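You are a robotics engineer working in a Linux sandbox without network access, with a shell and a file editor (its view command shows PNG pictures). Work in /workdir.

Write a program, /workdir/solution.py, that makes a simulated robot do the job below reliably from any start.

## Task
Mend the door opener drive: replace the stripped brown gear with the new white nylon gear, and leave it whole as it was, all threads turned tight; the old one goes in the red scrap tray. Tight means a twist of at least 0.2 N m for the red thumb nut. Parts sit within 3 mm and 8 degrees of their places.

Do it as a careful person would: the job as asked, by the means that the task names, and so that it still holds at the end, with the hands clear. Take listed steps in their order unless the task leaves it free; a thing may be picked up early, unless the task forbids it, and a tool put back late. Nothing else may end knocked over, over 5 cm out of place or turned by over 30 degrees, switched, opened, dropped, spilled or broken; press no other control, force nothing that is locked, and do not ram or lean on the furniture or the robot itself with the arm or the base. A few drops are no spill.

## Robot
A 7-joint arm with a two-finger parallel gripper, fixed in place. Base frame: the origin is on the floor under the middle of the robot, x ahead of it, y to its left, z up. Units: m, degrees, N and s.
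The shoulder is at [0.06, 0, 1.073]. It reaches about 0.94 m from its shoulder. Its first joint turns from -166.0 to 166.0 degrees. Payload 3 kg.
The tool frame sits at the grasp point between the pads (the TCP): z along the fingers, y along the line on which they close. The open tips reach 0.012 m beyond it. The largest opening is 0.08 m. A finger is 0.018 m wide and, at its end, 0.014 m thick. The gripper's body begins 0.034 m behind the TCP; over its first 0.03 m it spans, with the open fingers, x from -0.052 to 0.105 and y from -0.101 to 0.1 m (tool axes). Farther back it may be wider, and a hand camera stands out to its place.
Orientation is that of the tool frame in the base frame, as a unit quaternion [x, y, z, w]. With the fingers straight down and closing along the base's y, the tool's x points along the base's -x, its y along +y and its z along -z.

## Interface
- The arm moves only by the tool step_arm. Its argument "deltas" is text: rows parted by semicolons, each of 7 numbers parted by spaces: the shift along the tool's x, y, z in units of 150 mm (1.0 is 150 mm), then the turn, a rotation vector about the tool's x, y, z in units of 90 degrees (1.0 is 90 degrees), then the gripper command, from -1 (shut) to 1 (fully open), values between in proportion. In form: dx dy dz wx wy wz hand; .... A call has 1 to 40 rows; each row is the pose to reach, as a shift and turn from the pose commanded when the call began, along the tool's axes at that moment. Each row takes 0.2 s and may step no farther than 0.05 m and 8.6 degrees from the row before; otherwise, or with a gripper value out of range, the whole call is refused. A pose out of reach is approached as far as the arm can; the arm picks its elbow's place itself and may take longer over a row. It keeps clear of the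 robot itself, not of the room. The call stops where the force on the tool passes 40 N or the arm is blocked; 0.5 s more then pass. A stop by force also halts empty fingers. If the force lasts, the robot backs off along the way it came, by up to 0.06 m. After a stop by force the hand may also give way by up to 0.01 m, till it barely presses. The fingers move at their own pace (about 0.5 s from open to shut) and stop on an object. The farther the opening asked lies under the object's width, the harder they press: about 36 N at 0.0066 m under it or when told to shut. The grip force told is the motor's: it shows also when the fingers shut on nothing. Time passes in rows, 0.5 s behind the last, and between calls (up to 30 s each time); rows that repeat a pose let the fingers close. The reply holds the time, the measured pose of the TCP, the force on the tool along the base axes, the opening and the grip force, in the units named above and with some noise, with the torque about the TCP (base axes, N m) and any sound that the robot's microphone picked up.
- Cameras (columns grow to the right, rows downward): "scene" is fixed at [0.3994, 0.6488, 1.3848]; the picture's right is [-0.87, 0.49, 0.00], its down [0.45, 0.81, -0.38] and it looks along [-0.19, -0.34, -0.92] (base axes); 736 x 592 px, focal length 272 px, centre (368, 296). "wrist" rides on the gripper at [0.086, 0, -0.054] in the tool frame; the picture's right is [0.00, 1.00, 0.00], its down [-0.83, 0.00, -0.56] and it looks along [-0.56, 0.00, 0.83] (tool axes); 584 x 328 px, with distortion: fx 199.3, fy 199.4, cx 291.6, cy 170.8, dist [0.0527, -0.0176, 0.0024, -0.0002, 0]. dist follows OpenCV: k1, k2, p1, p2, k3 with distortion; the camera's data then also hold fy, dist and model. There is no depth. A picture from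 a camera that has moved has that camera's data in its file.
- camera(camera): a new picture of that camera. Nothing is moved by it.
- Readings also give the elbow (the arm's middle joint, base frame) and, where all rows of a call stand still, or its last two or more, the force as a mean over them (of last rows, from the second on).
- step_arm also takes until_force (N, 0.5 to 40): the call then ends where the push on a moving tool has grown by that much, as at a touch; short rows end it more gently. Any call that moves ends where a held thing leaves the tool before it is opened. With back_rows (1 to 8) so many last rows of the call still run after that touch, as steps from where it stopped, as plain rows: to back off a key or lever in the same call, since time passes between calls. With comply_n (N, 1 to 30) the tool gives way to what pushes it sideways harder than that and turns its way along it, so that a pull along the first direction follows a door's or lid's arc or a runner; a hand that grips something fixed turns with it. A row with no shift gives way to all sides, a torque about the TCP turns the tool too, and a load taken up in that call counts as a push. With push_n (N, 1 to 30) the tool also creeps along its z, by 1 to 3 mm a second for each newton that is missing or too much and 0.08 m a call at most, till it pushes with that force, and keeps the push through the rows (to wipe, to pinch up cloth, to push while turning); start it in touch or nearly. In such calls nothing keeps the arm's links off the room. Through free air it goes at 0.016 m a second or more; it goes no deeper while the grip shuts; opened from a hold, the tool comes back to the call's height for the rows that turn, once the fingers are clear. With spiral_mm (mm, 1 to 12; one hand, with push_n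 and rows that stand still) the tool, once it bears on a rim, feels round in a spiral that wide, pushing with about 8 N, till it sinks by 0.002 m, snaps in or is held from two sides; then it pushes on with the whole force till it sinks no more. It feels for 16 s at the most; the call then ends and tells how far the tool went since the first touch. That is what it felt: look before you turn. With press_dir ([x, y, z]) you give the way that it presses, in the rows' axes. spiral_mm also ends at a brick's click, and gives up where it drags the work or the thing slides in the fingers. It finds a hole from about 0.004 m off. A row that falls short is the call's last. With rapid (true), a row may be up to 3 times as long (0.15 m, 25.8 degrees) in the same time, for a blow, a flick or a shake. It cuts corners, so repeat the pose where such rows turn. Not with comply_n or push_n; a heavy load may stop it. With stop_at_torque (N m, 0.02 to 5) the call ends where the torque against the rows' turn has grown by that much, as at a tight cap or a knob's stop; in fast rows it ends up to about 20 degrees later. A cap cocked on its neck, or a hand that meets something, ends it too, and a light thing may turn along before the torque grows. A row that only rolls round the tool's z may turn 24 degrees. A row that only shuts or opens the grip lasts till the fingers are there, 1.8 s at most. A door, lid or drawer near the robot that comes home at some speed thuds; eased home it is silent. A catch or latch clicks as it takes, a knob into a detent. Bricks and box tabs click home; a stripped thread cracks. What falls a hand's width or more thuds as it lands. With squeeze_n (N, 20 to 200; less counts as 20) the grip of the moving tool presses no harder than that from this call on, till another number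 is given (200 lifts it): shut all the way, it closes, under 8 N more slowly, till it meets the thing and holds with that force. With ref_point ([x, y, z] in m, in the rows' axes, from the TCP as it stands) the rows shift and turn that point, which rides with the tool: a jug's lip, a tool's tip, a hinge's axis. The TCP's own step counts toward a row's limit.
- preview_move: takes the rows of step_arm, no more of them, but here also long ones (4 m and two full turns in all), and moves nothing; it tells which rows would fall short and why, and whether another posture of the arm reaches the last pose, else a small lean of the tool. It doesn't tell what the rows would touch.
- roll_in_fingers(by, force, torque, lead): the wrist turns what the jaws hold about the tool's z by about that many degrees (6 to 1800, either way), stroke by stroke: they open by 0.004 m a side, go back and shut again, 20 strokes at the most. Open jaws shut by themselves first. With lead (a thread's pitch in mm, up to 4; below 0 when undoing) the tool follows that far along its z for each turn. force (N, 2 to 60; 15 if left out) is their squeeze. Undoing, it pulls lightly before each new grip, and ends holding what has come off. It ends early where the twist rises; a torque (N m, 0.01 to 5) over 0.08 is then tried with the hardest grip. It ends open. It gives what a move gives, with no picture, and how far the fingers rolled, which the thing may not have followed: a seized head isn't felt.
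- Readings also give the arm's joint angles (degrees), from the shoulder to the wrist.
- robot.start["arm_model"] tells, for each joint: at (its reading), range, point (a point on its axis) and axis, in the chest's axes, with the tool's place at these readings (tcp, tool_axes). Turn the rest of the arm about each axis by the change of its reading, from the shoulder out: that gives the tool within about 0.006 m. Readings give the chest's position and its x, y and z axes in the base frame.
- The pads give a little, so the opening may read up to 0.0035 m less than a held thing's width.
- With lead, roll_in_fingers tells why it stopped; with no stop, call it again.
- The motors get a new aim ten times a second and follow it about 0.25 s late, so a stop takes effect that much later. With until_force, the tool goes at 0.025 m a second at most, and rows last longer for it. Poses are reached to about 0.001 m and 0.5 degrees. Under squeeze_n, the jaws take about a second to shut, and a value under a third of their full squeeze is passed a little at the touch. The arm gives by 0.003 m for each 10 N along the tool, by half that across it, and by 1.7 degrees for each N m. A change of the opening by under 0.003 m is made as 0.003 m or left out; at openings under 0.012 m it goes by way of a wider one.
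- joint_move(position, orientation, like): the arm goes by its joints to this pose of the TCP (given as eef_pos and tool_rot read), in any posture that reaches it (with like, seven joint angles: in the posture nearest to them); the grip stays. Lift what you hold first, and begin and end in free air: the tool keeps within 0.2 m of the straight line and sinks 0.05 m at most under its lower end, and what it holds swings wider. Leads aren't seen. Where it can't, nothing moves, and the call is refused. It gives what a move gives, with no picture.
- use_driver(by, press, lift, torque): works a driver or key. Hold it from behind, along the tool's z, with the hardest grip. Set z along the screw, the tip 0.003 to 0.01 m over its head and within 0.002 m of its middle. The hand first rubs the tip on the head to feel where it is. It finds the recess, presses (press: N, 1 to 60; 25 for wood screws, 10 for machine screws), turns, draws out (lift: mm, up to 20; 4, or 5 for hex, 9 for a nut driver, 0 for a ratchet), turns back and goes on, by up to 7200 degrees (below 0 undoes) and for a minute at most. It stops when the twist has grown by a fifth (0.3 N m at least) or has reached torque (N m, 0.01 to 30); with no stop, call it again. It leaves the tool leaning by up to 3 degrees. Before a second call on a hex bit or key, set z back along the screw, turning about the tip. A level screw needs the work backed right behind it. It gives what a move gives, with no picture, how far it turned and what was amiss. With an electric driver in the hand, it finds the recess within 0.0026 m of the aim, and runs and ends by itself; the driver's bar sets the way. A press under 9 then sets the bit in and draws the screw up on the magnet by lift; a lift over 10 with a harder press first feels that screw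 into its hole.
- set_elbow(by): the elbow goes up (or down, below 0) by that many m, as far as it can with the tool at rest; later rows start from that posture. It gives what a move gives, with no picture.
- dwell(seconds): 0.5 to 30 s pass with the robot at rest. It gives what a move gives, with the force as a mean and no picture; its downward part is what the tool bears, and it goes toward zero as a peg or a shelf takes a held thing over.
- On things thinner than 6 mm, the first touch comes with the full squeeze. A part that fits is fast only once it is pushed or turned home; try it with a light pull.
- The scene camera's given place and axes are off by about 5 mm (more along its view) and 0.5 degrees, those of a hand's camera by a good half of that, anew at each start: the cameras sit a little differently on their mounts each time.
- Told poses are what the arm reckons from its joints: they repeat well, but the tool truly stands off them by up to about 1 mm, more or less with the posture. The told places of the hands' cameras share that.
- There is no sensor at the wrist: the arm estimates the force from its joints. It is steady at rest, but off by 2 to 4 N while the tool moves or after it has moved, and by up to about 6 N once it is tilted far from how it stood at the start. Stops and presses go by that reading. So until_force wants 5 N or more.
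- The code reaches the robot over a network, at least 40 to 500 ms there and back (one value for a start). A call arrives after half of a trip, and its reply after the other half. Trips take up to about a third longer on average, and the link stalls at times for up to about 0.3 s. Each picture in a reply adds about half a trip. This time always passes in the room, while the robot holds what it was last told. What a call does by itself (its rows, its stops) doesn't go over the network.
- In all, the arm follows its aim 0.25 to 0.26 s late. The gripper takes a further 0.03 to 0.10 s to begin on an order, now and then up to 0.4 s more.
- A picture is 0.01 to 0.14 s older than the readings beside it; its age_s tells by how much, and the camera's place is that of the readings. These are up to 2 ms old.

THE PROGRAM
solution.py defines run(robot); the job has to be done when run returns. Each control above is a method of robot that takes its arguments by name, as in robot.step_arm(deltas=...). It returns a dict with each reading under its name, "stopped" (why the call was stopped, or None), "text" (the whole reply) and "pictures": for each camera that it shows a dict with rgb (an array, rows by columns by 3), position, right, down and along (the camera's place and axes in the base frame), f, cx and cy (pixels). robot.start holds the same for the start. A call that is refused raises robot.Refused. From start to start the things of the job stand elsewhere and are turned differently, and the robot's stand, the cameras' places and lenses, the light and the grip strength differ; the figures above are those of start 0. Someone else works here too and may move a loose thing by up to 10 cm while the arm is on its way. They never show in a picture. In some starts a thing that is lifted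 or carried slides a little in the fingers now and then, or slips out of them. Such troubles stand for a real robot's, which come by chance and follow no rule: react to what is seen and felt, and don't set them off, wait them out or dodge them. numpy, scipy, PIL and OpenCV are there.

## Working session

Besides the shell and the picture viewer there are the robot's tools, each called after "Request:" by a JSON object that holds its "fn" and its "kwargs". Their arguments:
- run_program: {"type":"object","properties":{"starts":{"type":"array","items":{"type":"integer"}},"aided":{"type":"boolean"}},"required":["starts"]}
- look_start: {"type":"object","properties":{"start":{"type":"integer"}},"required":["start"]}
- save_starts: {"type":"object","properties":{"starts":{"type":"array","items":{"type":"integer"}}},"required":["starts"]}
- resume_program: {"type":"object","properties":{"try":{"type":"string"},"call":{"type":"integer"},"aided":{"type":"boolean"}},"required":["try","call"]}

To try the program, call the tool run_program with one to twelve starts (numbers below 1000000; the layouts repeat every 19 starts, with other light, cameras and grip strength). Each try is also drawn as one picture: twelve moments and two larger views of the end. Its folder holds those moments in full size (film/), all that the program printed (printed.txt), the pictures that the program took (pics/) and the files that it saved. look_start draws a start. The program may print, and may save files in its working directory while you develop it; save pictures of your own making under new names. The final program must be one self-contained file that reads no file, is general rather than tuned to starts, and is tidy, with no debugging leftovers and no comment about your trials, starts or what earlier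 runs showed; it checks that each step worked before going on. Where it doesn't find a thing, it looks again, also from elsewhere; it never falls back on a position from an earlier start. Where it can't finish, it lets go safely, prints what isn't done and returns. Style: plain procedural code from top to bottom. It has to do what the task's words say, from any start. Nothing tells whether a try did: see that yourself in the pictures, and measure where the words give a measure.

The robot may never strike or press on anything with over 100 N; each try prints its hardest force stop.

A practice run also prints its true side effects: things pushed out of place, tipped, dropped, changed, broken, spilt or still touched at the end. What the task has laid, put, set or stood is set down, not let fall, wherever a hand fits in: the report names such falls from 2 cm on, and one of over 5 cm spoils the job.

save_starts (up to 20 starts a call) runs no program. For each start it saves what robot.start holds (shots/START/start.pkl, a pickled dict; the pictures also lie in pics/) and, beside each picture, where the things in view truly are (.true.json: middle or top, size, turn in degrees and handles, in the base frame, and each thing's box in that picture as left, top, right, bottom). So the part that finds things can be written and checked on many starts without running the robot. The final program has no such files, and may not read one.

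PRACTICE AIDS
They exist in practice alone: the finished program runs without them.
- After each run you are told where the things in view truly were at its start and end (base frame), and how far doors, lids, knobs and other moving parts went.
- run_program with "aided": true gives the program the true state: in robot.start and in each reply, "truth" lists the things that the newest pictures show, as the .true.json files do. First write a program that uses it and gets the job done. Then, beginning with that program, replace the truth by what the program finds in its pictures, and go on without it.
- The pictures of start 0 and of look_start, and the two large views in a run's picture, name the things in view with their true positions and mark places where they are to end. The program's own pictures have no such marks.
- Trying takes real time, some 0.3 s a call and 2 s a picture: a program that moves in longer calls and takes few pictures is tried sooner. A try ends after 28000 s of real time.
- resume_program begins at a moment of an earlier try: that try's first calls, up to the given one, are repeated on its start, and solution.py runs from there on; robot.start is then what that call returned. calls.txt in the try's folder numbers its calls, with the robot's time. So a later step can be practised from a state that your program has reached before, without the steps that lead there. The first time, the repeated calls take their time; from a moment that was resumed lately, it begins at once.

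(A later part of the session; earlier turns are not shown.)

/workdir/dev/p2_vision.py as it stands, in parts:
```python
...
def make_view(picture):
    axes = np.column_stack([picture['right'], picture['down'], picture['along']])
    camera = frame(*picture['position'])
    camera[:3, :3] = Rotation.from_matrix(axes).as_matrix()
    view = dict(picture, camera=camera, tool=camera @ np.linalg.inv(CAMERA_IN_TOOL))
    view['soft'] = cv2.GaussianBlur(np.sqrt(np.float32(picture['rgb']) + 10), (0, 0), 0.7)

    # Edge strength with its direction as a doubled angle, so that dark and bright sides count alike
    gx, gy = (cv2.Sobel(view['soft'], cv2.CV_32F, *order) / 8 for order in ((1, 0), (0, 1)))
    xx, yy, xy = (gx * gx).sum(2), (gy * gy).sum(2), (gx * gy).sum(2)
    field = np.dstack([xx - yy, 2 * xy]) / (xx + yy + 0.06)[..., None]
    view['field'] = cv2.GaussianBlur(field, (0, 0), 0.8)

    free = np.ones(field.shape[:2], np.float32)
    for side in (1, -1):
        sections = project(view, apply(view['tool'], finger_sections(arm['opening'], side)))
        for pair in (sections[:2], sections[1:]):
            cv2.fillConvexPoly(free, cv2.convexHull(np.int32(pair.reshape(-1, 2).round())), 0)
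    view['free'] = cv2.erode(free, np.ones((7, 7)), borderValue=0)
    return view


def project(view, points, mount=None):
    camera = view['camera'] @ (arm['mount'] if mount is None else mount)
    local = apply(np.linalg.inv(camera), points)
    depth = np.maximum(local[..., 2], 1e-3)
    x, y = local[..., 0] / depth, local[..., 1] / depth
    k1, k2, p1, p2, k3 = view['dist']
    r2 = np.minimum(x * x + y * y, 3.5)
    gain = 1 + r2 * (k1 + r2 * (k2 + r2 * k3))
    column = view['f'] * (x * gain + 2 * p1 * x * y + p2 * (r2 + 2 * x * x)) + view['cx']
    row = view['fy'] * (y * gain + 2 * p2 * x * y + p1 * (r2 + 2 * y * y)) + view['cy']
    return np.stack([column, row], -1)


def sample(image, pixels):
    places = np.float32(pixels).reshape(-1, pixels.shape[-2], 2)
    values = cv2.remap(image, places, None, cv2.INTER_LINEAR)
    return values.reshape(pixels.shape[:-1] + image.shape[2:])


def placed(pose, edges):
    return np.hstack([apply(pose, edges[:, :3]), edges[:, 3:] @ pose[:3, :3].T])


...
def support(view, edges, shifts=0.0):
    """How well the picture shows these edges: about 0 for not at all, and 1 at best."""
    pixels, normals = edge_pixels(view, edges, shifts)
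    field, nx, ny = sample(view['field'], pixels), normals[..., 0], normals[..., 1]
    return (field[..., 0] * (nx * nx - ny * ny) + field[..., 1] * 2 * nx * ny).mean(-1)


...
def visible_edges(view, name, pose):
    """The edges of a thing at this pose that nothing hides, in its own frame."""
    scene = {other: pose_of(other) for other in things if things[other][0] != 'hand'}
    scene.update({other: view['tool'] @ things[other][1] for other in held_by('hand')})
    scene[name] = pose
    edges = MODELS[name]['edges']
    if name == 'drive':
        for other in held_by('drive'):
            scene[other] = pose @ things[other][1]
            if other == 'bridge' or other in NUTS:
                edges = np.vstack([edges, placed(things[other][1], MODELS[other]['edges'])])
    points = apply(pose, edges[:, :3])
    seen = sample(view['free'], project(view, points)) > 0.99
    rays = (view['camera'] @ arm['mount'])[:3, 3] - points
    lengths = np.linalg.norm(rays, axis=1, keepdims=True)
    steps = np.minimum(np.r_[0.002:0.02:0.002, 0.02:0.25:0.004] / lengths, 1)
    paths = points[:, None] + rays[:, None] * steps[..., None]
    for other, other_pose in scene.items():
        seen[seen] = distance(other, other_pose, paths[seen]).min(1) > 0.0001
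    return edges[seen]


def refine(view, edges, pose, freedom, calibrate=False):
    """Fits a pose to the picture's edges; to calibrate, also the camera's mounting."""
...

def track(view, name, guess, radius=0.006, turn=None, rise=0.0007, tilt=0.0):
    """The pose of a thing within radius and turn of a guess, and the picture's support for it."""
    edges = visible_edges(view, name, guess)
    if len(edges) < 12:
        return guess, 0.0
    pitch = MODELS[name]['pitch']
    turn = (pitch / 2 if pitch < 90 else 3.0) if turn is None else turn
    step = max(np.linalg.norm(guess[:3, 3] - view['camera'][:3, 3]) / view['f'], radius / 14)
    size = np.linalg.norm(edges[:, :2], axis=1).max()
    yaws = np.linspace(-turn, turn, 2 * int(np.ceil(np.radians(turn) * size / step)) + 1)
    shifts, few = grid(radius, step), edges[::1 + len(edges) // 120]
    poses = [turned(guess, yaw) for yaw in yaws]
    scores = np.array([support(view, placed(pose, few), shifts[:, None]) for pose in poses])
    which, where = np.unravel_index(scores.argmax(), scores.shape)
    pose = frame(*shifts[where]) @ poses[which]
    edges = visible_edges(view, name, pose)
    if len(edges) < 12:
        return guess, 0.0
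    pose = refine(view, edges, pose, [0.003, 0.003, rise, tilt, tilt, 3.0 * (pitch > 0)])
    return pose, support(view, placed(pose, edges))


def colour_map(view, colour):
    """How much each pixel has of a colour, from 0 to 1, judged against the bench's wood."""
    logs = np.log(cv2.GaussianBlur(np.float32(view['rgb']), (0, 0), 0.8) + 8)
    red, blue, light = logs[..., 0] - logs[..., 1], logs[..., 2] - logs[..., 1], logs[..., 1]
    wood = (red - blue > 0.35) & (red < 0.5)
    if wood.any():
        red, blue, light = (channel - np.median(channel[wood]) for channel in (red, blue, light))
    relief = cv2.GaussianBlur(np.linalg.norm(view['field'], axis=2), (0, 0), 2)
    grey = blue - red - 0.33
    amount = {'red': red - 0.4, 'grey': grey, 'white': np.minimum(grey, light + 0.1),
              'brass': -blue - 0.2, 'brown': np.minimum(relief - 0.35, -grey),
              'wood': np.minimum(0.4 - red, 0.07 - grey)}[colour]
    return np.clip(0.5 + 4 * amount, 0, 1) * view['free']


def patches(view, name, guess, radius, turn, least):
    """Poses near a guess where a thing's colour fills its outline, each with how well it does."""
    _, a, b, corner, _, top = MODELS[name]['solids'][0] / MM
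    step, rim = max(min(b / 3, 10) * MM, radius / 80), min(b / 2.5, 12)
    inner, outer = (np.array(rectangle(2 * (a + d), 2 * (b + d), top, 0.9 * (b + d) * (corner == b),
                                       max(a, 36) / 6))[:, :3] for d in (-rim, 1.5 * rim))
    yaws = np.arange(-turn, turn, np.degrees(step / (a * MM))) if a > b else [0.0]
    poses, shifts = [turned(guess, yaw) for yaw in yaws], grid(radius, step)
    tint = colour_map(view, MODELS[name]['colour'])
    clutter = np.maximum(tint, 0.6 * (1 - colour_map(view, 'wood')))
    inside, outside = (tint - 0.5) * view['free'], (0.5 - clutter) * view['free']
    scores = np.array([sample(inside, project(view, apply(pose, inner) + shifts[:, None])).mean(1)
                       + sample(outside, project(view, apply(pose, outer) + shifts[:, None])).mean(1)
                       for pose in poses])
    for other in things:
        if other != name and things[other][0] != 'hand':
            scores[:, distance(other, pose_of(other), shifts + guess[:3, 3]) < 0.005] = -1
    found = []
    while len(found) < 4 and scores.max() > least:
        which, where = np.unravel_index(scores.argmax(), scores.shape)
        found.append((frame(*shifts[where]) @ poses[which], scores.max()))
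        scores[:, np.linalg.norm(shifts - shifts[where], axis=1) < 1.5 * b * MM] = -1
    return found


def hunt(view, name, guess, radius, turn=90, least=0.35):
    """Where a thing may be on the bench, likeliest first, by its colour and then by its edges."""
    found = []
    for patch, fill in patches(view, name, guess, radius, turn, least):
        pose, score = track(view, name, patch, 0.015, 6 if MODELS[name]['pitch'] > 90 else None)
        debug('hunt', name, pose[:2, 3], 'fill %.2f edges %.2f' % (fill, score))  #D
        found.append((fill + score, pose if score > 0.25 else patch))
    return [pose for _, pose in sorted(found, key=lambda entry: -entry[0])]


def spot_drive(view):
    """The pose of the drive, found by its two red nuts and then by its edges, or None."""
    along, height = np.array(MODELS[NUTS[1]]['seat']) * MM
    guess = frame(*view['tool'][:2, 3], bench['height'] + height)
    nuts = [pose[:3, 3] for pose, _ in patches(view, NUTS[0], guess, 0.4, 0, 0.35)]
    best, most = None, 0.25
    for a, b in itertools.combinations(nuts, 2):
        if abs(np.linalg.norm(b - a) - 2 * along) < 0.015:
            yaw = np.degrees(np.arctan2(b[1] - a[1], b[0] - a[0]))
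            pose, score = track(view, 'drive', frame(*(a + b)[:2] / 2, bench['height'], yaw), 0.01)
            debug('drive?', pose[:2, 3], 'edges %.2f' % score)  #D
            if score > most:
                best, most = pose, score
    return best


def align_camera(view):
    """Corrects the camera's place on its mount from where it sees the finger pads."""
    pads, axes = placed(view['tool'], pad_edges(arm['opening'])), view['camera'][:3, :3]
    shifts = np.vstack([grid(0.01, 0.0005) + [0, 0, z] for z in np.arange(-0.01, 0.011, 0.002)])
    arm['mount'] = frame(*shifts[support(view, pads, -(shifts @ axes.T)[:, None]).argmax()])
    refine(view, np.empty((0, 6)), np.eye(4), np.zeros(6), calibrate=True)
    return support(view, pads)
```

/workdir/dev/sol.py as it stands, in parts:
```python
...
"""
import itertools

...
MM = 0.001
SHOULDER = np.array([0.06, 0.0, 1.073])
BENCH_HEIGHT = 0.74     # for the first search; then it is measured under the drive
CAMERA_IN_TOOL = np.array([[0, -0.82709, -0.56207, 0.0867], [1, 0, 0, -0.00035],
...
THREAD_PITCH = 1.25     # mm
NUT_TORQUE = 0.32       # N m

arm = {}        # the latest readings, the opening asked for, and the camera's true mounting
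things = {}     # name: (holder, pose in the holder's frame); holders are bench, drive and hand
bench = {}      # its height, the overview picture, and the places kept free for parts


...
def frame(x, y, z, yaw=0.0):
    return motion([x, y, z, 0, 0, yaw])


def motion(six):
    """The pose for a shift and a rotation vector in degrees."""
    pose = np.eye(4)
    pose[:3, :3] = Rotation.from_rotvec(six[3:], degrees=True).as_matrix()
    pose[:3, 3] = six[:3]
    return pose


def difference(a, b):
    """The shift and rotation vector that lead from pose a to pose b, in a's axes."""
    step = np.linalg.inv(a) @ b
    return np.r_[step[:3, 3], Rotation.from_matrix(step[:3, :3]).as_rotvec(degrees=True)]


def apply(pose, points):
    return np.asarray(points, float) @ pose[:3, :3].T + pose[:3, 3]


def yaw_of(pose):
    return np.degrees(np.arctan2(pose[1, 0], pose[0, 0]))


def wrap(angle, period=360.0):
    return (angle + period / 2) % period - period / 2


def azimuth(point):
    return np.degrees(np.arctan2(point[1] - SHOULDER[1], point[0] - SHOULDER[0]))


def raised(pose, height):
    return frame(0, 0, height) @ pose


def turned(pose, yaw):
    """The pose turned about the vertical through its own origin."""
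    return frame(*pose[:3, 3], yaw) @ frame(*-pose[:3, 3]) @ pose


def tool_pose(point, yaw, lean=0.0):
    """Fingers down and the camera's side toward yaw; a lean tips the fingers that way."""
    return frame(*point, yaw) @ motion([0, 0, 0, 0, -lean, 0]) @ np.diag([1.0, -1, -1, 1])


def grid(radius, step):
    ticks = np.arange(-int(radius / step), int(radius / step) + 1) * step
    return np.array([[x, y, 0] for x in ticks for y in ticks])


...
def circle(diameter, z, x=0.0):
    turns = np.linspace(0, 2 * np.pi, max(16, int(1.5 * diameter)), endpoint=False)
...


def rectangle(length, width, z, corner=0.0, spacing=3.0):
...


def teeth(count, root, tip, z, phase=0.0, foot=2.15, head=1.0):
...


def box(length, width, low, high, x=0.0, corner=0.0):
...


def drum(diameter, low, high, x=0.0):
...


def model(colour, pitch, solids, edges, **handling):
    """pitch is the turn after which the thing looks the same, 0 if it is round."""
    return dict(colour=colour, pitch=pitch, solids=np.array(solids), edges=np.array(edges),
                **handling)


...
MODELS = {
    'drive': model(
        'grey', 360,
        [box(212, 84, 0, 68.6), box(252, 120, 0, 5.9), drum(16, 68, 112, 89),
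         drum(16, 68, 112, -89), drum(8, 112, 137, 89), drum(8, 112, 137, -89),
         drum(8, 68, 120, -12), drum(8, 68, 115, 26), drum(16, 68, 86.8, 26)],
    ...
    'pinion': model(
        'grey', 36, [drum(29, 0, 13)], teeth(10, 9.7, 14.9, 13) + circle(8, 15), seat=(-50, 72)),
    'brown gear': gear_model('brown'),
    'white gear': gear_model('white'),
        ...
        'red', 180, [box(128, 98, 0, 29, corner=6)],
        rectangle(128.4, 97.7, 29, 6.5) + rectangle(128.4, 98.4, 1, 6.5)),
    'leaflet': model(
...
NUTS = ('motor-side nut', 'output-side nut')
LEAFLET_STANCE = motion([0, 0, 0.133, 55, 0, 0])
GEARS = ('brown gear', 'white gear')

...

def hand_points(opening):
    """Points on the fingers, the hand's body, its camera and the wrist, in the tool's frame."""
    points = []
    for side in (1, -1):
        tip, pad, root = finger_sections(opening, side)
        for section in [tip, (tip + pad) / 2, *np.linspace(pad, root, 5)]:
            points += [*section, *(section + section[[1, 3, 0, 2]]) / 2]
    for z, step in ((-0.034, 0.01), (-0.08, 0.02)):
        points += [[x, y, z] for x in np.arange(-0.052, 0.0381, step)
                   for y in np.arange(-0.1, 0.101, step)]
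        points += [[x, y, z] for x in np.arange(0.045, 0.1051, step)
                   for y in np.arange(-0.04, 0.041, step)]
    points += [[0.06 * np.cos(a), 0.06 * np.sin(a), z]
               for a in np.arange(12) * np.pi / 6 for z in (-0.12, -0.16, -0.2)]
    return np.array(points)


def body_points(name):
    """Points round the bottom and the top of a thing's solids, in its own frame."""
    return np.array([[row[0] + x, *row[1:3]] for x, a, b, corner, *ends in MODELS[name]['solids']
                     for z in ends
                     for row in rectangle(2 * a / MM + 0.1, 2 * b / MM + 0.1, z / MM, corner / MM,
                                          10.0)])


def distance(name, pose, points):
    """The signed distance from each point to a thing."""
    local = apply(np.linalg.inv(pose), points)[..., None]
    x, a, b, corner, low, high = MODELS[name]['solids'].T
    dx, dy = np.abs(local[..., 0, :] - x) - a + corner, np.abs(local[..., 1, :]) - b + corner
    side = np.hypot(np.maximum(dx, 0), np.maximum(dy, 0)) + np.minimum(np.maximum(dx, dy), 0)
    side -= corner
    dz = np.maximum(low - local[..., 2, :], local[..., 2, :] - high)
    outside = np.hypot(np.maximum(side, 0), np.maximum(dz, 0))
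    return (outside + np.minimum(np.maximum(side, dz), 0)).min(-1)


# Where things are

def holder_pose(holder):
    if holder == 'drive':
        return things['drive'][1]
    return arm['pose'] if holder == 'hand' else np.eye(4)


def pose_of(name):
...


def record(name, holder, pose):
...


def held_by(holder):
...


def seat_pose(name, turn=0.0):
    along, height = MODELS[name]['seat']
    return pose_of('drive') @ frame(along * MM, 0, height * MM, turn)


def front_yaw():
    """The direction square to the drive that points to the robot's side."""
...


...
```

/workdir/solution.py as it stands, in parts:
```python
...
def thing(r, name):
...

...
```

```bash
cd /workdir; python3 - <<'E'
s=open('dev/p1_shapes.py').read()
s=s.replace("""things = {}     # name: (holder, pose in the holder's frame); holders are bench, drive and hand
bench = {}      # its height, the overview picture, and the places kept free for parts
""","""things = {}     # name: (holder, pose in the holder's frame); held by bench, drive, tray or hand
bench = {}      # its height, and a picture of all of it
""")
s=s.replace("BENCH_HEIGHT = 0.74     # for the first search; then it is measured under the drive","BENCH_HEIGHT = 0.74     # for the first search; then it is measured at the drive")
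s=s.replace("""        'grey', 36, [drum(29, 0, 13)], teeth(10, 9.7, 14.9, 13) + circle(8, 15), seat=(-50, 72)),""",
"""        'grey', 36, [drum(29, 0, 13)], teeth(10, 9.7, 14.9, 13) + circle(8, 15),
        seat=(-50, 72), grip=30, jaws=44, turn=-90),""")
s=s.replace("""        rectangle(128.4, 97.7, 29, 6.5) + rectangle(128.4, 98.4, 1, 6.5)),""",
"""        rectangle(128.4, 97.7, 29, 6.5) + rectangle(128.4, 98.4, 1, 6.5),
        hollow=np.array([box(122, 92, 4, 99, corner=3)]), grip=90, jaws=80),""")
a=s.index('def distance('); b=s.index('# Where things are')
s=s[:a]+'''def solid_distance(solids, points):
    x, a, b, corner, low, high = solids.T
    px, py, pz = (points[..., axis, None] for axis in range(3))
    dx, dy = np.abs(px - x) - a + corner, np.abs(py) - b + corner
    side = np.hypot(np.maximum(dx, 0), np.maximum(dy, 0)) + np.minimum(np.maximum(dx, dy), 0)
    side, dz = side - corner, np.maximum(low - pz, pz - high)
    outside = np.hypot(np.maximum(side, 0), np.maximum(dz, 0))
    return (outside + np.minimum(np.maximum(side, dz), 0)).min(-1)


def distance(name, pose, points):
    """The signed distance from each point to a thing."""
    shape, local = MODELS[name], apply(np.linalg.inv(pose), points)
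    outer = solid_distance(shape['solids'], local)
    return np.maximum(outer, -solid_distance(shape['hollow'], local)) if 'hollow' in shape else outer


'''+s[b:]
a=s.index('def body_points('); b=s.index('def solid_distance')
s=s[:a]+'''def solid_points(solid):
    """Points round the bottom and the top of a solid."""
    x, a, b, corner, low, high = solid / MM
    rows = [row for z in (low, high) for row in rectangle(2 * a + 0.1, 2 * b + 0.1, z, corner, 10)]
    return np.array(rows)[:, :3] + [x * MM, 0, 0]


'''+s[b:]
s=s.replace("""    return dict(colour=colour, pitch=pitch, solids=np.array(solids), edges=np.array(edges),
                **handling)""","""    return dict(colour=colour, pitch=pitch, solids=np.array(solids), edges=np.array(edges),
                hulls=[solid_points(solid) for solid in solids], **handling)""")
# move solid_points before model()
a=s.index('def solid_points('); b=s.index('def solid_distance')
blk=s[a:b]; s=s[:a]+s[b:]; s=s.replace('def model(',blk+'def model(')
s=s.replace("""    if holder == 'drive':
        return things['drive'][1]
    return arm['pose'] if holder == 'hand' else np.eye(4)""","""    if holder == 'bench':
        return np.eye(4)
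    return arm['pose'] if holder == 'hand' else pose_of(holder)""")
s=s.replace("def hand_points(opening):","@functools.lru_cache\ndef hand_points(opening):").replace("import itertools","import functools\nimport itertools")
s=s.replace("""def seat_pose(name, turn=0.0):
    along, height = MODELS[name]['seat']
    return pose_of('drive') @ frame(along * MM, 0, height * MM, turn)
""","""def others(name):
    \"\"\"The things at rest, but for this one.\"\"\"
    return [other for other in things if other != name and things[other][0] != 'hand']


def seat_pose(name, turn=0.0):
    along, height = MODELS[name]['seat']
    return pose_of('drive') @ frame(along * MM, 0, height * MM, turn)


def record_drive(pose):
    \"\"\"Notes the drive as it is found, with all its parts on.\"\"\"
    record('drive', 'bench', pose)
    for name in ('pinion', 'brown gear', *COVERING):
        record(name, 'drive', seat_pose(name))
""")
s=s.replace("GEARS = (","COVERING = ('sprocket', *NUTS, 'bridge', 'output gear', 'collar')      # from the top down\nGEARS = (")
open('dev/p1_shapes.py','w').write(s)

s=open('dev/p2_vision.py').read()
a=s.index('def track('); b=s.index('def colour_map')
s=s[:a]+'''def track(view, name, guess, radius, turn=None, rise=0.0007):
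    """The pose of a thing within radius and turn of a guess, and the picture's support for it.

    With no radius, the thing is taken to be on a pin, and is looked for up to rise higher.
    """
    edges = visible_edges(view, name, guess)
    if len(edges) < 12:
        return guess, 0.0
    pitch = MODELS[name]['pitch']
    turn = (pitch / 2 if pitch < 90 else 3.0) if turn is None else turn
    step = max(np.linalg.norm(guess[:3, 3] - view['camera'][:3, 3]) / view['f'], radius / 14)
    size = np.linalg.norm(edges[:, :2], axis=1).max()
    yaws = np.linspace(-turn, turn, 2 * int(np.ceil(np.radians(turn) * size / step)) + 1)
    shifts = grid(radius, step) if radius else np.outer(np.arange(-0.002, rise, step), [0, 0, 1])
    poses, few = [turned(guess, yaw) for yaw in yaws], edges[::1 + len(edges) // 120]
    scores = np.array([support(view, placed(pose, few), shifts[:, None]) for pose in poses])
    which, where = np.unravel_index(scores.argmax(), scores.shape)
    pose = frame(*shifts[where]) @ poses[which]
    edges = visible_edges(view, name, pose)
    if len(edges) < 12:
        return guess, 0.0
    play = 0.003 if radius else 0.0001
    pose = refine(view, edges, pose, [play, play, min(rise, 0.003), 0, 0, 3.0 * (pitch > 0)])
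    return pose, support(view, placed(pose, edges))


'''+s[b:]
a=s.index("    tint = colour_map(view, MODELS[name]['colour'])"); b=s.index('def hunt(')
s=s[:a]+'''    unknown = np.ones_like(view['free'])
    for other in others(name):
        for hull in MODELS[other]['hulls']:
            blank_out(unknown, project(view, apply(pose_of(other), hull)))
    tint = colour_map(view, MODELS[name]['colour']) * unknown
    clutter = np.maximum(tint, 0.6 * (1 - colour_map(view, 'wood')))
    inside, outside = (tint - 0.5) * view['free'], (0.5 - clutter) * view['free'] * unknown
    scores = np.array([sample(inside, project(view, apply(pose, inner) + shifts[:, None])).mean(1)
                       + sample(outside, project(view, apply(pose, outer) + shifts[:, None])).mean(1)
                       for pose in poses])
    found = []
    while len(found) < 4 and scores.max() > least:
        which, where = np.unravel_index(scores.argmax(), scores.shape)
        found.append((frame(*shifts[where]) @ poses[which], scores.max()))
        scores[:, np.linalg.norm(shifts - shifts[where], axis=1) < 1.5 * b * MM] = -1
    return found


'''+s[b:]
s=s.replace("""        for pair in (sections[:2], sections[1:]):
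            cv2.fillConvexPoly(free, cv2.convexHull(np.int32(pair.reshape(-1, 2).round())), 0)
""","""        blank_out(free, sections[:2])
        blank_out(free, sections[1:])
""")
s=s.replace("def project(view","""def blank_out(mask, pixels):
    corners = np.int32(np.clip(pixels.reshape(-1, 2), -3000, 3000).round())
    cv2.fillConvexPoly(mask, cv2.convexHull(corners), 0)


def project(view""")
s=s.replace("""    scene = {other: pose_of(other) for other in things if things[other][0] != 'hand'}
""","""    scene = {other: pose_of(other) for other in others(name)}
""")
a=s.index('def spot_drive'); b=s.index('def align_camera')
s=s[:a]+'''def spot_drive(view):
    """Finds the drive by its two red nuts and then by its edges. False if it is not in view."""
    along, height = np.array(MODELS[NUTS[1]]['seat']) * MM
    guess = frame(*view['tool'][:2, 3], bench['height'] + height)
    nuts = [pose[:3, 3] for pose, _ in patches(view, NUTS[0], guess, 0.45, 0, 0.35)]
    for a, b in itertools.combinations(nuts, 2):
        if abs(np.linalg.norm(b - a) - 2 * along) < 0.015:
            yaw = np.degrees(np.arctan2(b[1] - a[1], b[0] - a[0]))
            record_drive(frame(*(a + b)[:2] / 2, bench['height'], yaw))
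            pose, score = track(view, 'drive', pose_of('drive'), 0.01)
            debug('drive?', pose[:2, 3], 'edges %.2f' % score)  #D
            if score > 0.3:
                record_drive(pose)
                return True
            things.clear()
    return False


'''+s[b:]
open('dev/p2_vision.py','w').write(s)
E
cat > dev/p3_motion.py <<'E'


# Moving

def note(reply):
    pose = frame(*reply['eef_pos'])
    pose[:3, :3] = Rotation.from_quat(reply['tool_rot']).as_matrix()
    arm.update(pose=pose, opening=reply['opening'])
    trace(reply)  #D
    return reply['stopped']


def look(robot):
    view = make_view(robot.camera(camera='wrist')['pictures']['wrist'])
    view = make_view(snap(robot)['pictures']['wrist'])  #D!
    return view


def to_polar(tool):
    """A pose of the tool as radius, azimuth, height, lean about x and y, and the wrist's twist."""
    axis = np.cross([0, 0, -1], tool[:3, 2])
    sine = np.linalg.norm(axis) + 1e-12
    lean = axis / sine * np.degrees(np.arctan2(sine, -tool[2, 2]))
    bearing = azimuth(tool[:3, 3])
    twist = 45 + wrap(yaw_of(motion([0, 0, 0, *-lean]) @ tool) - bearing - 225)
    return np.array([np.linalg.norm((tool[:3, 3] - SHOULDER)[:2]), bearing, tool[2, 3], *lean[:2],
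                     twist])


def from_polar(radius, bearing, height, lean_x=0.0, lean_y=0.0, twist=0.0):
    x, y, _ = apply(frame(*SHOULDER, bearing), [radius, 0, 0])
    return motion([x, y, height, lean_x, lean_y, 0]) @ tool_pose([0, 0, 0], bearing + twist + 180)


def path(start, goal, step):
    """The poses from start to goal, round the robot and within the wrist's range."""
    a, b = to_polar(start), to_polar(goal)
    change = b - a
    length = np.linalg.norm([change[0], max(a[0], b[0]) * np.radians(change[1]), change[2]])
    angle = np.linalg.norm([change[1] + change[5], *change[3:5]])
    count = int(max(length / step, angle / 7.5)) + 1
    return [from_polar(*(a + change * (k + 1) / count)) for k in range(count)]


def send(robot, poses, **options):
    """Sends poses as rows of one call, and tells why it stopped, if it did."""
    rows = [[*step[:3] / 0.15, *step[3:] / 90, np.clip(arm['jaws'] / 0.04 - 1, -1, 1)]
            for step in (difference(arm['pose'], pose) for pose in poses)]
    deltas = '; '.join(' '.join('%.5f' % value for value in row) for row in rows)
    arm['options'] = (len(rows), options)  #D
    return note(robot.step_arm(deltas=deltas, **options))


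def move(robot, goal, step=0.04):
    """Moves through free air."""
    poses = path(arm['pose'], goal, step)
    for first in range(0, len(poses), 20):
        part = poses[first:first + 20]
        stopped = send(robot, part + part[-1:])
        if stopped:
            raise RuntimeError('a move was stopped: %s' % stopped)


def settle(robot, goal):
    """Takes out what is left of the way after a move."""
    for _ in range(3):
        rest = difference(arm['pose'], goal)
        if np.linalg.norm(rest[:3]) < 0.0003 and np.linalg.norm(rest[3:]) < 0.3:
            return
        move(robot, goal)
    if np.linalg.norm(difference(arm['pose'], goal)[:3]) > 0.002:
        raise RuntimeError('the arm did not reach its aim')


def feel(robot, goal, force, step=0.002):
    """Moves slowly until the tool meets this force; tells whether it did."""
    poses = path(arm['pose'], goal, step)
    for first in range(0, len(poses), 39):
        part = poses[first:first + 39]
        if send(robot, part + part[-1:], until_force=force):
            return True
    return False


def set_jaws(robot, opening):
    arm['jaws'] = opening
    send(robot, [arm['pose']])


def clearance(tool, opening, name=None, floor=0.0):
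    """The least distance from the hand and its load to the things, and to a floor over the bench.

    The named thing is left out. Without a floor, the fingers and the load may touch the bench.
    """
    hand = hand_points(round(opening, 3))
    load = [apply(things[part][1], hull) for part in held_by('hand')
            for hull in MODELS[part]['hulls']]
    points = apply(tool, np.vstack([hand, *load]))
    lowest = (points if floor else apply(tool, hand[hand[:, 2] < -0.03]))[:, 2].min()
    return min([lowest - bench['height'] - floor]
               + [distance(other, pose_of(other), points).min() for other in others(name)])


def clear_of_all(tool):
    return clearance(tool, max(arm['opening'], arm['jaws']), floor=0.035) > 0.014


def travel(robot, goal):
    """Goes up, across and down, as low as clears everything."""
    start = arm['pose']
    for height in np.arange(max(start[2, 3], goal[2, 3]), 1.25, 0.01):
        ends = [raised(pose, height - pose[2, 3]) for pose in (start, goal)]
        if all(clear_of_all(pose) for pose in [ends[0], *path(*ends, 0.015)]):
            break
    else:
        raise RuntimeError('there is no free way for the hand')
    for waypoint in [*ends, goal]:
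        rest = difference(arm['pose'], waypoint)
        if np.linalg.norm(rest[:3]) > 0.003 or np.linalg.norm(rest[3:]) > 1:
            move(robot, waypoint)
    settle(robot, goal)


def hover(robot, tool, height):
    """Travels to at least this height over a pose, where the hand is clear of everything."""
    while height < 0.3 and not clear_of_all(raised(tool, height)):
        height += 0.005
    travel(robot, raised(tool, height))


# Choosing grips and places

def effort(tool):
    """How awkward a pose is for the arm; infinite where it is out of reach."""
    _, _, _, lean_x, lean_y, twist = to_polar(tool)
    flange = tool[:3, 3] - 0.2065 * tool[:3, 2] - SHOULDER
    stretch = np.hypot(flange @ tool[:3, 2], np.linalg.norm(np.cross(flange, tool[:3, 2])) - 0.088)
    if not (0.3 < stretch < 0.712 and -100 < twist < 190):
        return np.inf
    lean = np.hypot(lean_x, lean_y)
    return lean + 20 * (lean > 1) + 1000 * max(stretch - 0.695, 0) + abs(twist - 20) / 20


def easiest(tools, name):
    """Of these poses for the hand at a thing, the easiest that leaves room for the open jaws."""
    tools = sorted((tool for tool in tools if effort(tool) < np.inf), key=effort)
    for margin in (0.01, 0.003):
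        for tool in tools:
            if clearance(tool, MODELS[name]['jaws'] * MM, name) > margin:
                return tool
    raise RuntimeError('the hand cannot get at the %s' % name)


def square_grip(name):
    """The tool's pose in the frame of a part that it holds squarely."""
    return tool_pose([0, 0, MODELS[name]['grip'] * MM], 0)


def seat_turn(name, phase):
    """The turn nearest to the one that suits the hand at which a part's teeth have this phase."""
    turn, pitch = MODELS[name]['turn'], MODELS[name]['pitch']
    return turn + wrap(phase - turn, pitch) if pitch else turn


def grip_pose(name):
    """How to take hold of a thing where it is; the hand leans only if it has to."""
    holder, local = things[name]
    pose, shape = pose_of(name), MODELS[name]
    if holder == 'drive':
        return turned(pose, seat_turn(name, yaw_of(local)) - yaw_of(local)) @ square_grip(name)
    yaws = yaw_of(pose) + np.arange(0, 359, 15 if name == 'tray' else min(shape['pitch'] or 15, 180))
    pads = [pose[:3, 3] + [0, 0, (shape['grip'] - 3 + 0.1 * abs(lean)) * MM] for lean in LEANS]
    return easiest([tool_pose(point, yaw, lean) @ frame(0, 0, -0.003)
                    for yaw in yaws for point, lean in zip(pads, LEANS)], name)


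def release_pose(name, part):
    """The tool's pose at which the held part has this pose."""
    return part @ np.linalg.inv(things[name][1])


def free_place(name):
    """The tool's pose that stands the held part on the nearest bare piece of the bench."""
    shape, view = MODELS[name], bench['view']
    _, a, b, corner, _, _ = shape['solids'][0] / MM
    patch = np.array([row[:3] for margin in (-b / 2, 4, 20)
                      for row in rectangle(2 * (a + margin), 2 * (b + margin), 0, 0, 10)])
    wood, footprint = colour_map(view, 'wood'), shape['hulls'][0]
    gaps = {other: 2.3 * shape['solids'][-1, 5] if other == 'white gear' else 0.03
            for other in others(name)}
    points = grid(0.5, 0.015) + [*pose_of('drive')[:2, 3], bench['height']]
    points = points[sample(wood, project(view, points)[None])[0] > 0.5]
    for other, gap in gaps.items():
        points = points[distance(other, pose_of(other), points) > gap + b * MM]
    for point in sorted(points, key=lambda point: np.linalg.norm(point - pose_of(name)[:3, 3])):
        for turn in (0, 90, -90, 30, -30, 60, -60, 180):
            part = frame(*point, front_yaw() + turn)
            tools = [release_pose(name, part), part @ square_grip(name)]
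            if (effort(tools[0]) < np.inf and effort(tools[1]) < 10
                    and sample(wood, project(view, apply(part, patch))[None]).min() > 0.4
                    and all(distance(other, pose_of(other), apply(part, footprint)).min() > gap
                            for other, gap in gaps.items())
                    and all(clearance(tool, shape['jaws'] * MM) > 0.014 for tool in tools)):
                return tools[0]
    raise RuntimeError('there is no free place for the %s' % name)


def tray_place(name):
    """The tool's pose that stands the held part in the tray, on its rim if the hand must lean."""
    tray, tools = pose_of('tray'), []
    for x, y in sorted(itertools.product((0, 0.02, -0.02), (0, 0.007, -0.007)), key=np.linalg.norm):
        for yaw, lean in itertools.product(range(0, 360, 15), LEANS):
            part = tray @ frame(x, y, 0.004, yaw) @ motion([0, 0, 0, 0, -lean, 0])
            low = apply(part, MODELS[name]['hulls'][0])[:, 2].min()
            tools.append(release_pose(name, raised(part, part[2, 3] - low)))
    return easiest([raised(tool, 0.011) for tool in tools], name)
E
cat > dev/p4_job.py <<'E'


# Finding things

def overview(robot, along=0.0, back=0.08):
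    """A picture of the bench from high over the drive's near side."""
    set_jaws(robot, arm['jaws'] if held_by('hand') else 0.08)
    point = apply(frame(*pose_of('drive')[:2, 3], bench['height'], front_yaw()), [back, along, 0.36])
    radius, bearing, height, _, _, twist = to_polar(tool_pose(point, front_yaw()))
    travel(robot, from_polar(np.clip(radius, 0.4, 0.7), bearing, height, twist=twist))
    return look(robot)


def find_drive(robot):
    """Turns about the robot until the drive is in view, then measures it from close by."""
    set_jaws(robot, 0.08)
    view, bearing = look(robot), azimuth(arm['pose'][:3, 3])
    align_camera(view)
    sweep = [bearing + turn for turn in (0, -40, 40, -80, 80, -120, 120, -160, -200)]
    sweep = [from_polar(radius, angle, 1.12) for radius in (0.48, 0.56) for angle in sweep
             if abs(angle) < 150]
    while not spot_drive(view):
        if not sweep:
            raise RuntimeError('the drive was not found')
        travel(robot, sweep.pop(0))
        view = look(robot)

    bench['view'] = overview(robot)
    follow_drive(bench['view'], 0.012)
    for height in (0.185, 0.2, 0.22):
        travel(robot, tool_pose(pose_of('drive')[:3, 3] + [0, 0, height], front_yaw()))
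        view = look(robot)
        ways = []
        for pose in (pose_of('drive'), turned(pose_of('drive'), 180)):
            record_drive(pose)
            pose = track(view, 'drive', pose, 0.006)[0]
            record_drive(pose)
            ways.append((track(view, 'sprocket', pose_of('sprocket'), 0.002)[1], pose))
        score, pose = max(ways, key=lambda way: way[0])
        record_drive(pose)
        debug('ways', [way[0] for way in ways])  #D
        if score > SEEN:
            edges = visible_edges(view, 'drive', pose)
            record_drive(refine(view, edges, pose, [0.003] * 3 + [0, 0, 3], calibrate=True))
            bench['height'] = pose_of('drive')[2, 3]
            debug('mount', difference(np.eye(4), arm['mount']) * ([1000] * 3 + [1] * 3), 'bench', bench['height'] * 1000)  #D
            tell('drive', support(view, placed(pose_of('drive'), edges)))  #D
            return
    raise RuntimeError('the drive does not look as it should')


def find_leaflet(robot):
    """The leaflet leans behind the drive, where the hand has to keep clear of it."""
    behind = frame(*pose_of('drive')[:3, 3], front_yaw() + 90) @ frame(0, 0.3, 0) @ LEAFLET_STANCE
    for view in itertools.chain([bench['view']], (overview(robot, 0, back) for back in (0, -0.05))):
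        for pose in hunt(view, 'leaflet', behind, 0.2, 45, 0.1):
            pose, score = track(view, 'leaflet', pose, 0.01)
            if score > 0.45:
                record('leaflet', 'bench', pose)
                tell('leaflet', score)  #D
                return


def follow_drive(view, radius=0.004):
    """Brings the drive's pose up to date, in case it was nudged."""
    pose, score = track(view, 'drive', pose_of('drive'), radius, rise=0.0003)
    if score < 0.35:
        pose, score = track(view, 'drive', pose_of('drive'), 0.02, 10, 0.0003)
    debug('drive moved', difference(pose_of('drive'), pose) * ([1000] * 3 + [1] * 3), 'edges %.2f' % score)  #D
    if score > 0.35:
        pose[2, 3] = bench['height']
        record('drive', 'bench', pose)


def inspect(robot, name):
    """Measures a thing from over the place where it should be; tells whether it is there."""
    holder, shape = things[name][0], MODELS[name]
    tool = grip_pose(name)
    if abs(arm['jaws'] - shape['jaws'] * MM) > 0.001:
        set_jaws(robot, shape['jaws'] * MM)
    hover(robot, tool, 0.07)
    view = bench['close view'] = look(robot)
    if holder == 'drive':
        follow_drive(view)
        guess = seat_pose(name, yaw_of(things[name][1]))
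        pose, score = track(view, name, guess, 0, rise=0.003)
        if score < 1.5 * SEEN and 'free' in shape:
            higher = track(view, name, guess, 0, rise=shape['free'] * MM)
            pose, score = max((pose, score), higher, key=lambda fit: fit[1])
    else:
        pose, score = track(view, name, pose_of(name), 0.015, 6 if shape['pitch'] > 90 else None)
    debug('inspect', name, holder, difference(pose_of(name), pose) * ([1000] * 3 + [1] * 3), 'edges %.2f' % score)  #D
    if score > SEEN:
        record(name, holder, pose)
        tell(name, score)  #D
    return score > SEEN


def locate(robot, name):
    """Looks for a thing where it was last, and then all over the bench."""
    if name in things and inspect(robot, name):
        return
    last = things.get(name)
    start = pose_of(name if last else 'drive')
    start = frame(*start[:2, 3], bench['height'], yaw_of(start))
    views = (overview(robot, *place) for place in ((0, 0.08), (0.25, 0.1), (-0.25, 0.1), (0, -0.05)))
    for view in itertools.chain([bench['close view' if last else 'view']], views):
        things.pop(name, None)
        for guess in hunt(view, name, start, 0.5):
            record(name, 'bench', guess)
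            try:
                if inspect(robot, name):
                    return
            except RuntimeError as trouble:
                print('Could not look closer: %s.' % trouble)
    things.pop(name, None)
    if last:
        things[name] = last
    raise RuntimeError('the %s was not found' % name)


# Handling parts

def holding(name):
    return abs(arm['opening'] - MODELS[name]['width'] * MM) < 0.003


def check_hold(name):
    if not holding(name):
        raise RuntimeError('the %s is not in the fingers' % name)


def take_hold(name):
    """Notes a part as held. It looks the same every so many degrees, so its yaw is the tool's."""
    pose, pitch = pose_of(name), MODELS[name]['pitch']
    twist = to_polar(arm['pose'])[[1, 5]].sum() + 180 - yaw_of(pose)
    record(name, 'hand', turned(pose, twist - (wrap(twist, pitch) if pitch else 0)))


def unscrew(robot, name, tool):
    for _ in range(8):
        note(robot.roll_in_fingers(by=-1800, force=30, lead=-THREAD_PITCH))
        if holding(name):
            arm['jaws'] = 0.0
            record(name, 'hand', arm['pose'] @ np.linalg.inv(square_grip(name)))
            return
        settle(robot, raised(tool, arm['pose'][2, 3] - tool[2, 3]))
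    raise RuntimeError('the %s does not come off' % name)


def tighten(robot, name, tool):
    for _ in range(8):
        stopped = note(robot.roll_in_fingers(by=1800, force=30, torque=NUT_TORQUE,
                                             lead=THREAD_PITCH))
        arm['jaws'] = MODELS[name]['jaws'] * MM
        if stopped and arm['pose'][2, 3] - tool[2, 3] < 0.003:
            return
        settle(robot, raised(tool, arm['pose'][2, 3] - tool[2, 3]))
    raise RuntimeError('the %s does not get tight' % name)


def pick_up(robot, name):
    """Takes a part that has just been located, and lifts it off the bench or its pins."""
    shape, tool = MODELS[name], grip_pose(name)
    on_drive = things[name][0] == 'drive'
    above = shape['solids'][-1, 5] - shape['grip'] * MM + 0.022
    if np.linalg.norm(difference(arm['pose'], tool)[3:]) > 20:
        hover(robot, tool, 0.07)
    move(robot, raised(tool, arm['pose'][2, 3] - tool[2, 3]))
    move(robot, raised(tool, above + 0.012))
    settle(robot, raised(tool, above + 0.012))
    if feel(robot, tool, 8, 0.004) and arm['pose'][2, 3] - tool[2, 3] > 0.002:
        raise RuntimeError('the fingers met something over the %s' % name)
    if on_drive and name in NUTS:
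        unscrew(robot, name, tool)
    else:
        set_jaws(robot, 0.0)
        check_hold(name)
        take_hold(name)
    move(robot, raised(arm['pose'], shape['free'] * MM if on_drive else 0.015), 0.005)
    check_hold(name)


def measure_hold(view, name):
    """Measures how the part sits in the fingers; tells whether that is square."""
    square = view['tool'] @ np.linalg.inv(square_grip(name))
    pose, score = track(view, name, square, 0.003, min(MODELS[name]['pitch'] / 2, 6), 0.0)
    off = difference(square, pose)
    debug('in hand', name, off * ([1000] * 3 + [1] * 3), 'edges %.2f' % score)  #D
    if score < SEEN or np.linalg.norm(off[:2]) > 0.0015:
        return False
    things[name] = ('hand', np.linalg.inv(view['tool']) @ pose)
    return True


def let_go(robot, name, holder):
    record(name, holder, pose_of(name))
    set_jaws(robot, MODELS[name]['jaws'] * MM)
    move(robot, raised(arm['pose'], 0.04), 0.02)


def set_down(robot, name, holder):
    """Stands the held part on the bench or in the tray."""
    tool = free_place(name) if holder == 'bench' else raised(tray_place(name), -0.011)
    hover(robot, tool, 0.03)
    if holder == 'tray':
        pose, score = track(look(robot), 'tray', pose_of('tray'), 0.01)
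        debug('tray', difference(pose_of('tray'), pose) * ([1000] * 3 + [1] * 3), 'edges %.2f' % score)  #D
        if score < 0.35:
            raise RuntimeError('the tray is not where it was')
    check_hold(name)
    touched = feel(robot, raised(tool, -0.006), 6)
    debug('set down', name, touched, 'high by', (arm['pose'][2, 3] - tool[2, 3]) * 1000)  #D
    if arm['pose'][2, 3] - tool[2, 3] > 0.01:
        raise RuntimeError('the %s met something on its way down' % name)
    part = pose_of(name)
    let_go(robot, name, holder)
    floor = bench['height'] + 0.004 * (holder == 'tray')
    record(name, holder, frame(*part[:2, 3], floor, yaw_of(part)))


def slide_on(robot, name, tool):
    """Lowers the held part onto its pins, rocking and circling it where it hangs."""
    rest = 0.009 if name in NUTS else 0.0015
    feel(robot, raised(tool, -0.003), 8)
    for attempt in range(4):
        height = arm['pose'][2, 3] - tool[2, 3]
        debug('slide on', name, 'high by', height * 1000, 'off', (arm['pose'] - tool)[:2, 3] * 1000)  #D
        check_hold(name)
        if name == 'sprocket' and height < 0.009:
            feel(robot, raised(tool, -0.012), 30)
            height = arm['pose'][2, 3] - tool[2, 3]
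            debug('pressed, high by', height * 1000)  #D
        if height < rest:
            return
        if attempt % 2 == 0 and 'gear' in name:
            rocking = 10 * np.sin(np.linspace(0, 2 * np.pi, 21))
            send(robot, [turned(arm['pose'], angle) for angle in rocking], push_n=5)
        else:
            send(robot, [arm['pose']] * 5, push_n=8, spiral_mm=3)
        feel(robot, raised(arm['pose'], tool[2, 3] - arm['pose'][2, 3] - 0.003), 8)
    raise RuntimeError('the %s does not go down to its seat' % name)


def fit(robot, name):
    """Puts the held part on its seat in the drive, in mesh with the gear before it."""
    shape = MODELS[name]
    driver = {'white gear': 'pinion', 'output gear': 'white gear'}.get(name)
    phase = wrap(-wrap(yaw_of(things[driver][1]), 36) / 2, 18) if driver else 0.0
    turn = seat_turn(name, phase)
    hover(robot, seat_pose(name, turn) @ square_grip(name), shape['free'] * MM)
    view = look(robot)
    check_hold(name)
    if not measure_hold(view, name):
        print('The %s has shifted in the fingers; taking it anew.' % name)
        return set_down(robot, name, 'bench')
    follow_drive(view)
    tool = release_pose(name, seat_pose(name, turn))
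    move(robot, raised(tool, shape['free'] * MM))
    settle(robot, raised(tool, shape['free'] * MM))
    slide_on(robot, name, tool)
    if name in NUTS:
        record(name, 'drive', pose_of(name))
        tighten(robot, name, tool)
        arm['tight'].add(name)
    let_go(robot, name, 'drive')
    record(name, 'drive', seat_pose(name, turn))


def recover(robot):
    """After a mishap: lifts the hand, and stands on the bench whatever it still holds."""
    for name in held_by('hand'):
        if arm['opening'] < MODELS[name]['width'] * MM / 2:
            part = pose_of(name)
            on_pin = np.linalg.norm((part - seat_pose(name))[:2, 3]) < 0.004
            record(name, 'drive' if on_pin else 'bench', seat_pose(name) if on_pin
                   else frame(*part[:2, 3], bench['height'], yaw_of(part)))
    if not held_by('hand') and arm['jaws'] < 0.03:
        set_jaws(robot, max(arm['opening'] + 0.012, 0.034))
    move(robot, raised(arm['pose'], 0.055), 0.005)
    for name in held_by('hand'):
        set_down(robot, name, 'bench')


def in_place(name, holder):
    if things[name][0] != holder:
        return False
    if holder != 'drive':
        return True
    height = (pose_of(name) - seat_pose(name))[2, 3]
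    return height < 0.002 and (name not in NUTS or name in arm['tight'])


def bring(robot, name, holder):
    """Moves a part to the bench, the tray or the drive, until a look shows that it is there."""
    mishap = False
    for _ in range(8):
        try:
            if mishap:
                recover(robot)
                mishap = False
            if holder == 'tray' and things[name][0] != 'tray':
                locate(robot, 'tray')
            locate(robot, name)
            if in_place(name, holder):
                return
            pick_up(robot, name)
            if holder == 'drive' and things[name][1][2, 2] < -0.999:
                fit(robot, name)
            else:
                set_down(robot, name, 'bench' if holder == 'drive' else holder)
        except (RuntimeError, robot.Refused) as trouble:
            print('Trying again: %s.' % trouble)
            mishap = True
    raise RuntimeError('the %s could not be brought to the %s' % (name, holder))


def run(robot):
    things.clear()
    bench.update(height=BENCH_HEIGHT)
    arm.update(mount=np.eye(4), jaws=0.08, tight=set())
    note(robot.start)
    steps = ([(name, 'bench') for name in COVERING] + [('brown gear', 'tray')]
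             + [(name, 'drive') for name in ('white gear', *reversed(COVERING))])
    try:
        if not restore(steps):  #D
            find_drive(robot)  #D>
            find_leaflet(robot)  #D>
            locate(robot, 'tray')  #D>
            locate(robot, 'white gear')  #D>
        while steps:
            checkpoint(steps)  #D
            if steps[0][0] == 'white gear':
                inspect(robot, 'pinion')
            bring(robot, *steps[0])
            steps.pop(0)
        overview(robot)
        print('The drive is mended and the old gear is in the scrap tray.')
    except (RuntimeError, robot.Refused) as trouble:
        print('Stopped: %s.' % trouble)
        print('Not done: %s.' % ', '.join('%s to the %s' % step for step in steps))
    finish()  #D
E
cat > dev/p9_debug.py <<'E'


import pickle, base64, time, copy  #D
DEV = dict(calls=0, truth={}, pics=[], state=None, last=None)  #D
np.set_printoptions(precision=2, suppress=True, linewidth=200)  #D
def debug(*words):  #D
    print('  [%.0f #%d]' % (arm.get('t', 0), DEV['calls']), *[('%.2f' % w if isinstance(w, float) else w) for w in words])  #D
def trace(reply):  #D
    DEV['calls'] += 1  #D
    arm['t'] = reply.get('t', 0)  #D
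    skip = ('t', 'eef_pos', 'tool_rot', 'ft_force', 'torque', 'opening', 'grasp_force', 'joint angles', 'elbow', 'chest position', 'chest axes', "joints allow a turn about the tool's z of", 'truth')  #D
    extra = [l[:260] for l in reply.get('text', '').split('\n') if l.split(':')[0] not in skip]  #D
    opts = arm.pop('options', None)  #D
    if (extra or reply.get('stopped') or (opts and opts[1])) and DEV['calls'] > 1:  #D
        debug('   reply', opts, 'z %.1f' % (reply['eef_pos'][2] * 1000), 'F', reply['ft_force'], 'T', reply['torque'], 'open', '%.1f' % (reply['opening'] * 1000), extra)  #D
def snap(robot):  #D
    reply = robot.camera(camera='wrist')  #D
    DEV['calls'] += 1  #D
    DEV['truth'] = reply.get('truth') or []  #D
    DEV['pics'].append(dict(call=DEV['calls'], pic=reply['pictures']['wrist'], things=copy.deepcopy(things), arm=copy.deepcopy(arm), height=bench['height'], truth=DEV['truth']))  #D
    return reply  #D
def tell(name, score):  #D
    key = {'drive': 'door opener', 'tray': 'red scrap', 'white gear': 'white', 'brown gear': 'brown', 'collar': 'collar'}.get(name, 'nut' if name in NUTS else name)  #D
    pose = pose_of(name)  #D
    rows = [t for t in DEV['truth'] if key in t['name'] and 'foot_top_z' in t]  #D
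    if rows:  #D
        t = min(rows, key=lambda t: np.linalg.norm(pose[:2, 3] - t['centre'][:2]))  #D
        debug('   truth', name, np.r_[(pose[:2, 3] - t['centre'][:2]) * 1000, (pose[2, 3] - t['foot_top_z'][0]) * 1000, wrap(yaw_of(pose) - t['yaw'], MODELS[name]['pitch'] or 1e-9)].round(1), 'tilt', t['tilt'], 'edges', float(score))  #D
def checkpoint(steps):  #D
    debug('STEP', steps[0], 'left', len(steps))  #D
    pickle.dump((things, arm, bench['height'], {k: v for k, v in bench['view'].items() if k not in ('soft', 'field', 'free', 'camera', 'tool')}, len(steps), DEV['calls']), open('state%d.pkl' % len(steps), 'wb'))  #D
def restore(steps):  #D
    if not DEV['state']:  #D
        return False  #D
    a, b, bench['height'], picture, left, DEV['calls'] = pickle.loads(base64.b64decode(DEV['state']))  #D
    things.update(a); now = dict(arm); arm.update(b, opening=0.08); bench['view'] = make_view(picture); arm.update(pose=now['pose'], opening=now['opening'])  #D
    del steps[:len(steps) - left]  #D
    return True  #D
def finish():  #D
    pickle.dump(DEV['pics'], open('pics.pkl', 'wb'))  #D
E
sed -i "s/^NUT_TORQUE = 0.32       # N m/NUT_TORQUE = 0.32       # N m\nSEEN = 0.22             # the least support from a picture's edges for a thing to count as seen\nLEANS = (0, 10, -10, 20, -20, 30, 38)/" dev/p1_shapes.py
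cat > dev/build.py <<'E'
import sys,re,base64
parts=[open('/workdir/dev/%s.py'%p).read() for p in ('p1_shapes','p2_vision','p3_motion','p4_job','p9_debug')]
src=''.join(parts); lines=src.split('\n'); mode=sys.argv[1]
out=[]
if mode=='final':
    for l in ''.join(parts[:4]).split('\n'):
        if l.endswith('#D') or l.endswith('#D!'): continue
        out.append(l[4:-5] if l.endswith('#D>') else l)
    src='\n'.join(out).replace("    view = make_view(robot.camera(camera='wrist')['pictures']['wrist'])\n    return view","    return make_view(robot.camera(camera='wrist')['pictures']['wrist'])")
    open('/workdir/solution.py','w').write(src)
else:
    for l in lines:
        if l.endswith('#D!'): out.pop()
        out.append(l)
    src='\n'.join(out); open('/workdir/dev/sol.py','w').write(src)
    if len(sys.argv)>2: src+="\nDEV['state']=%r\n"%base64.b64encode(open(sys.argv[2],'rb').read())
    if mode=='dev': open('/workdir/solution.py','w').write(src)
E
python3 dev/build.py lib; python3 -c "
import sys; sys.path.insert(0,'dev'); import sol"; python3 -m pyflakes dev/sol.py 2>/dev/null | head
```

```text
(no output)
```

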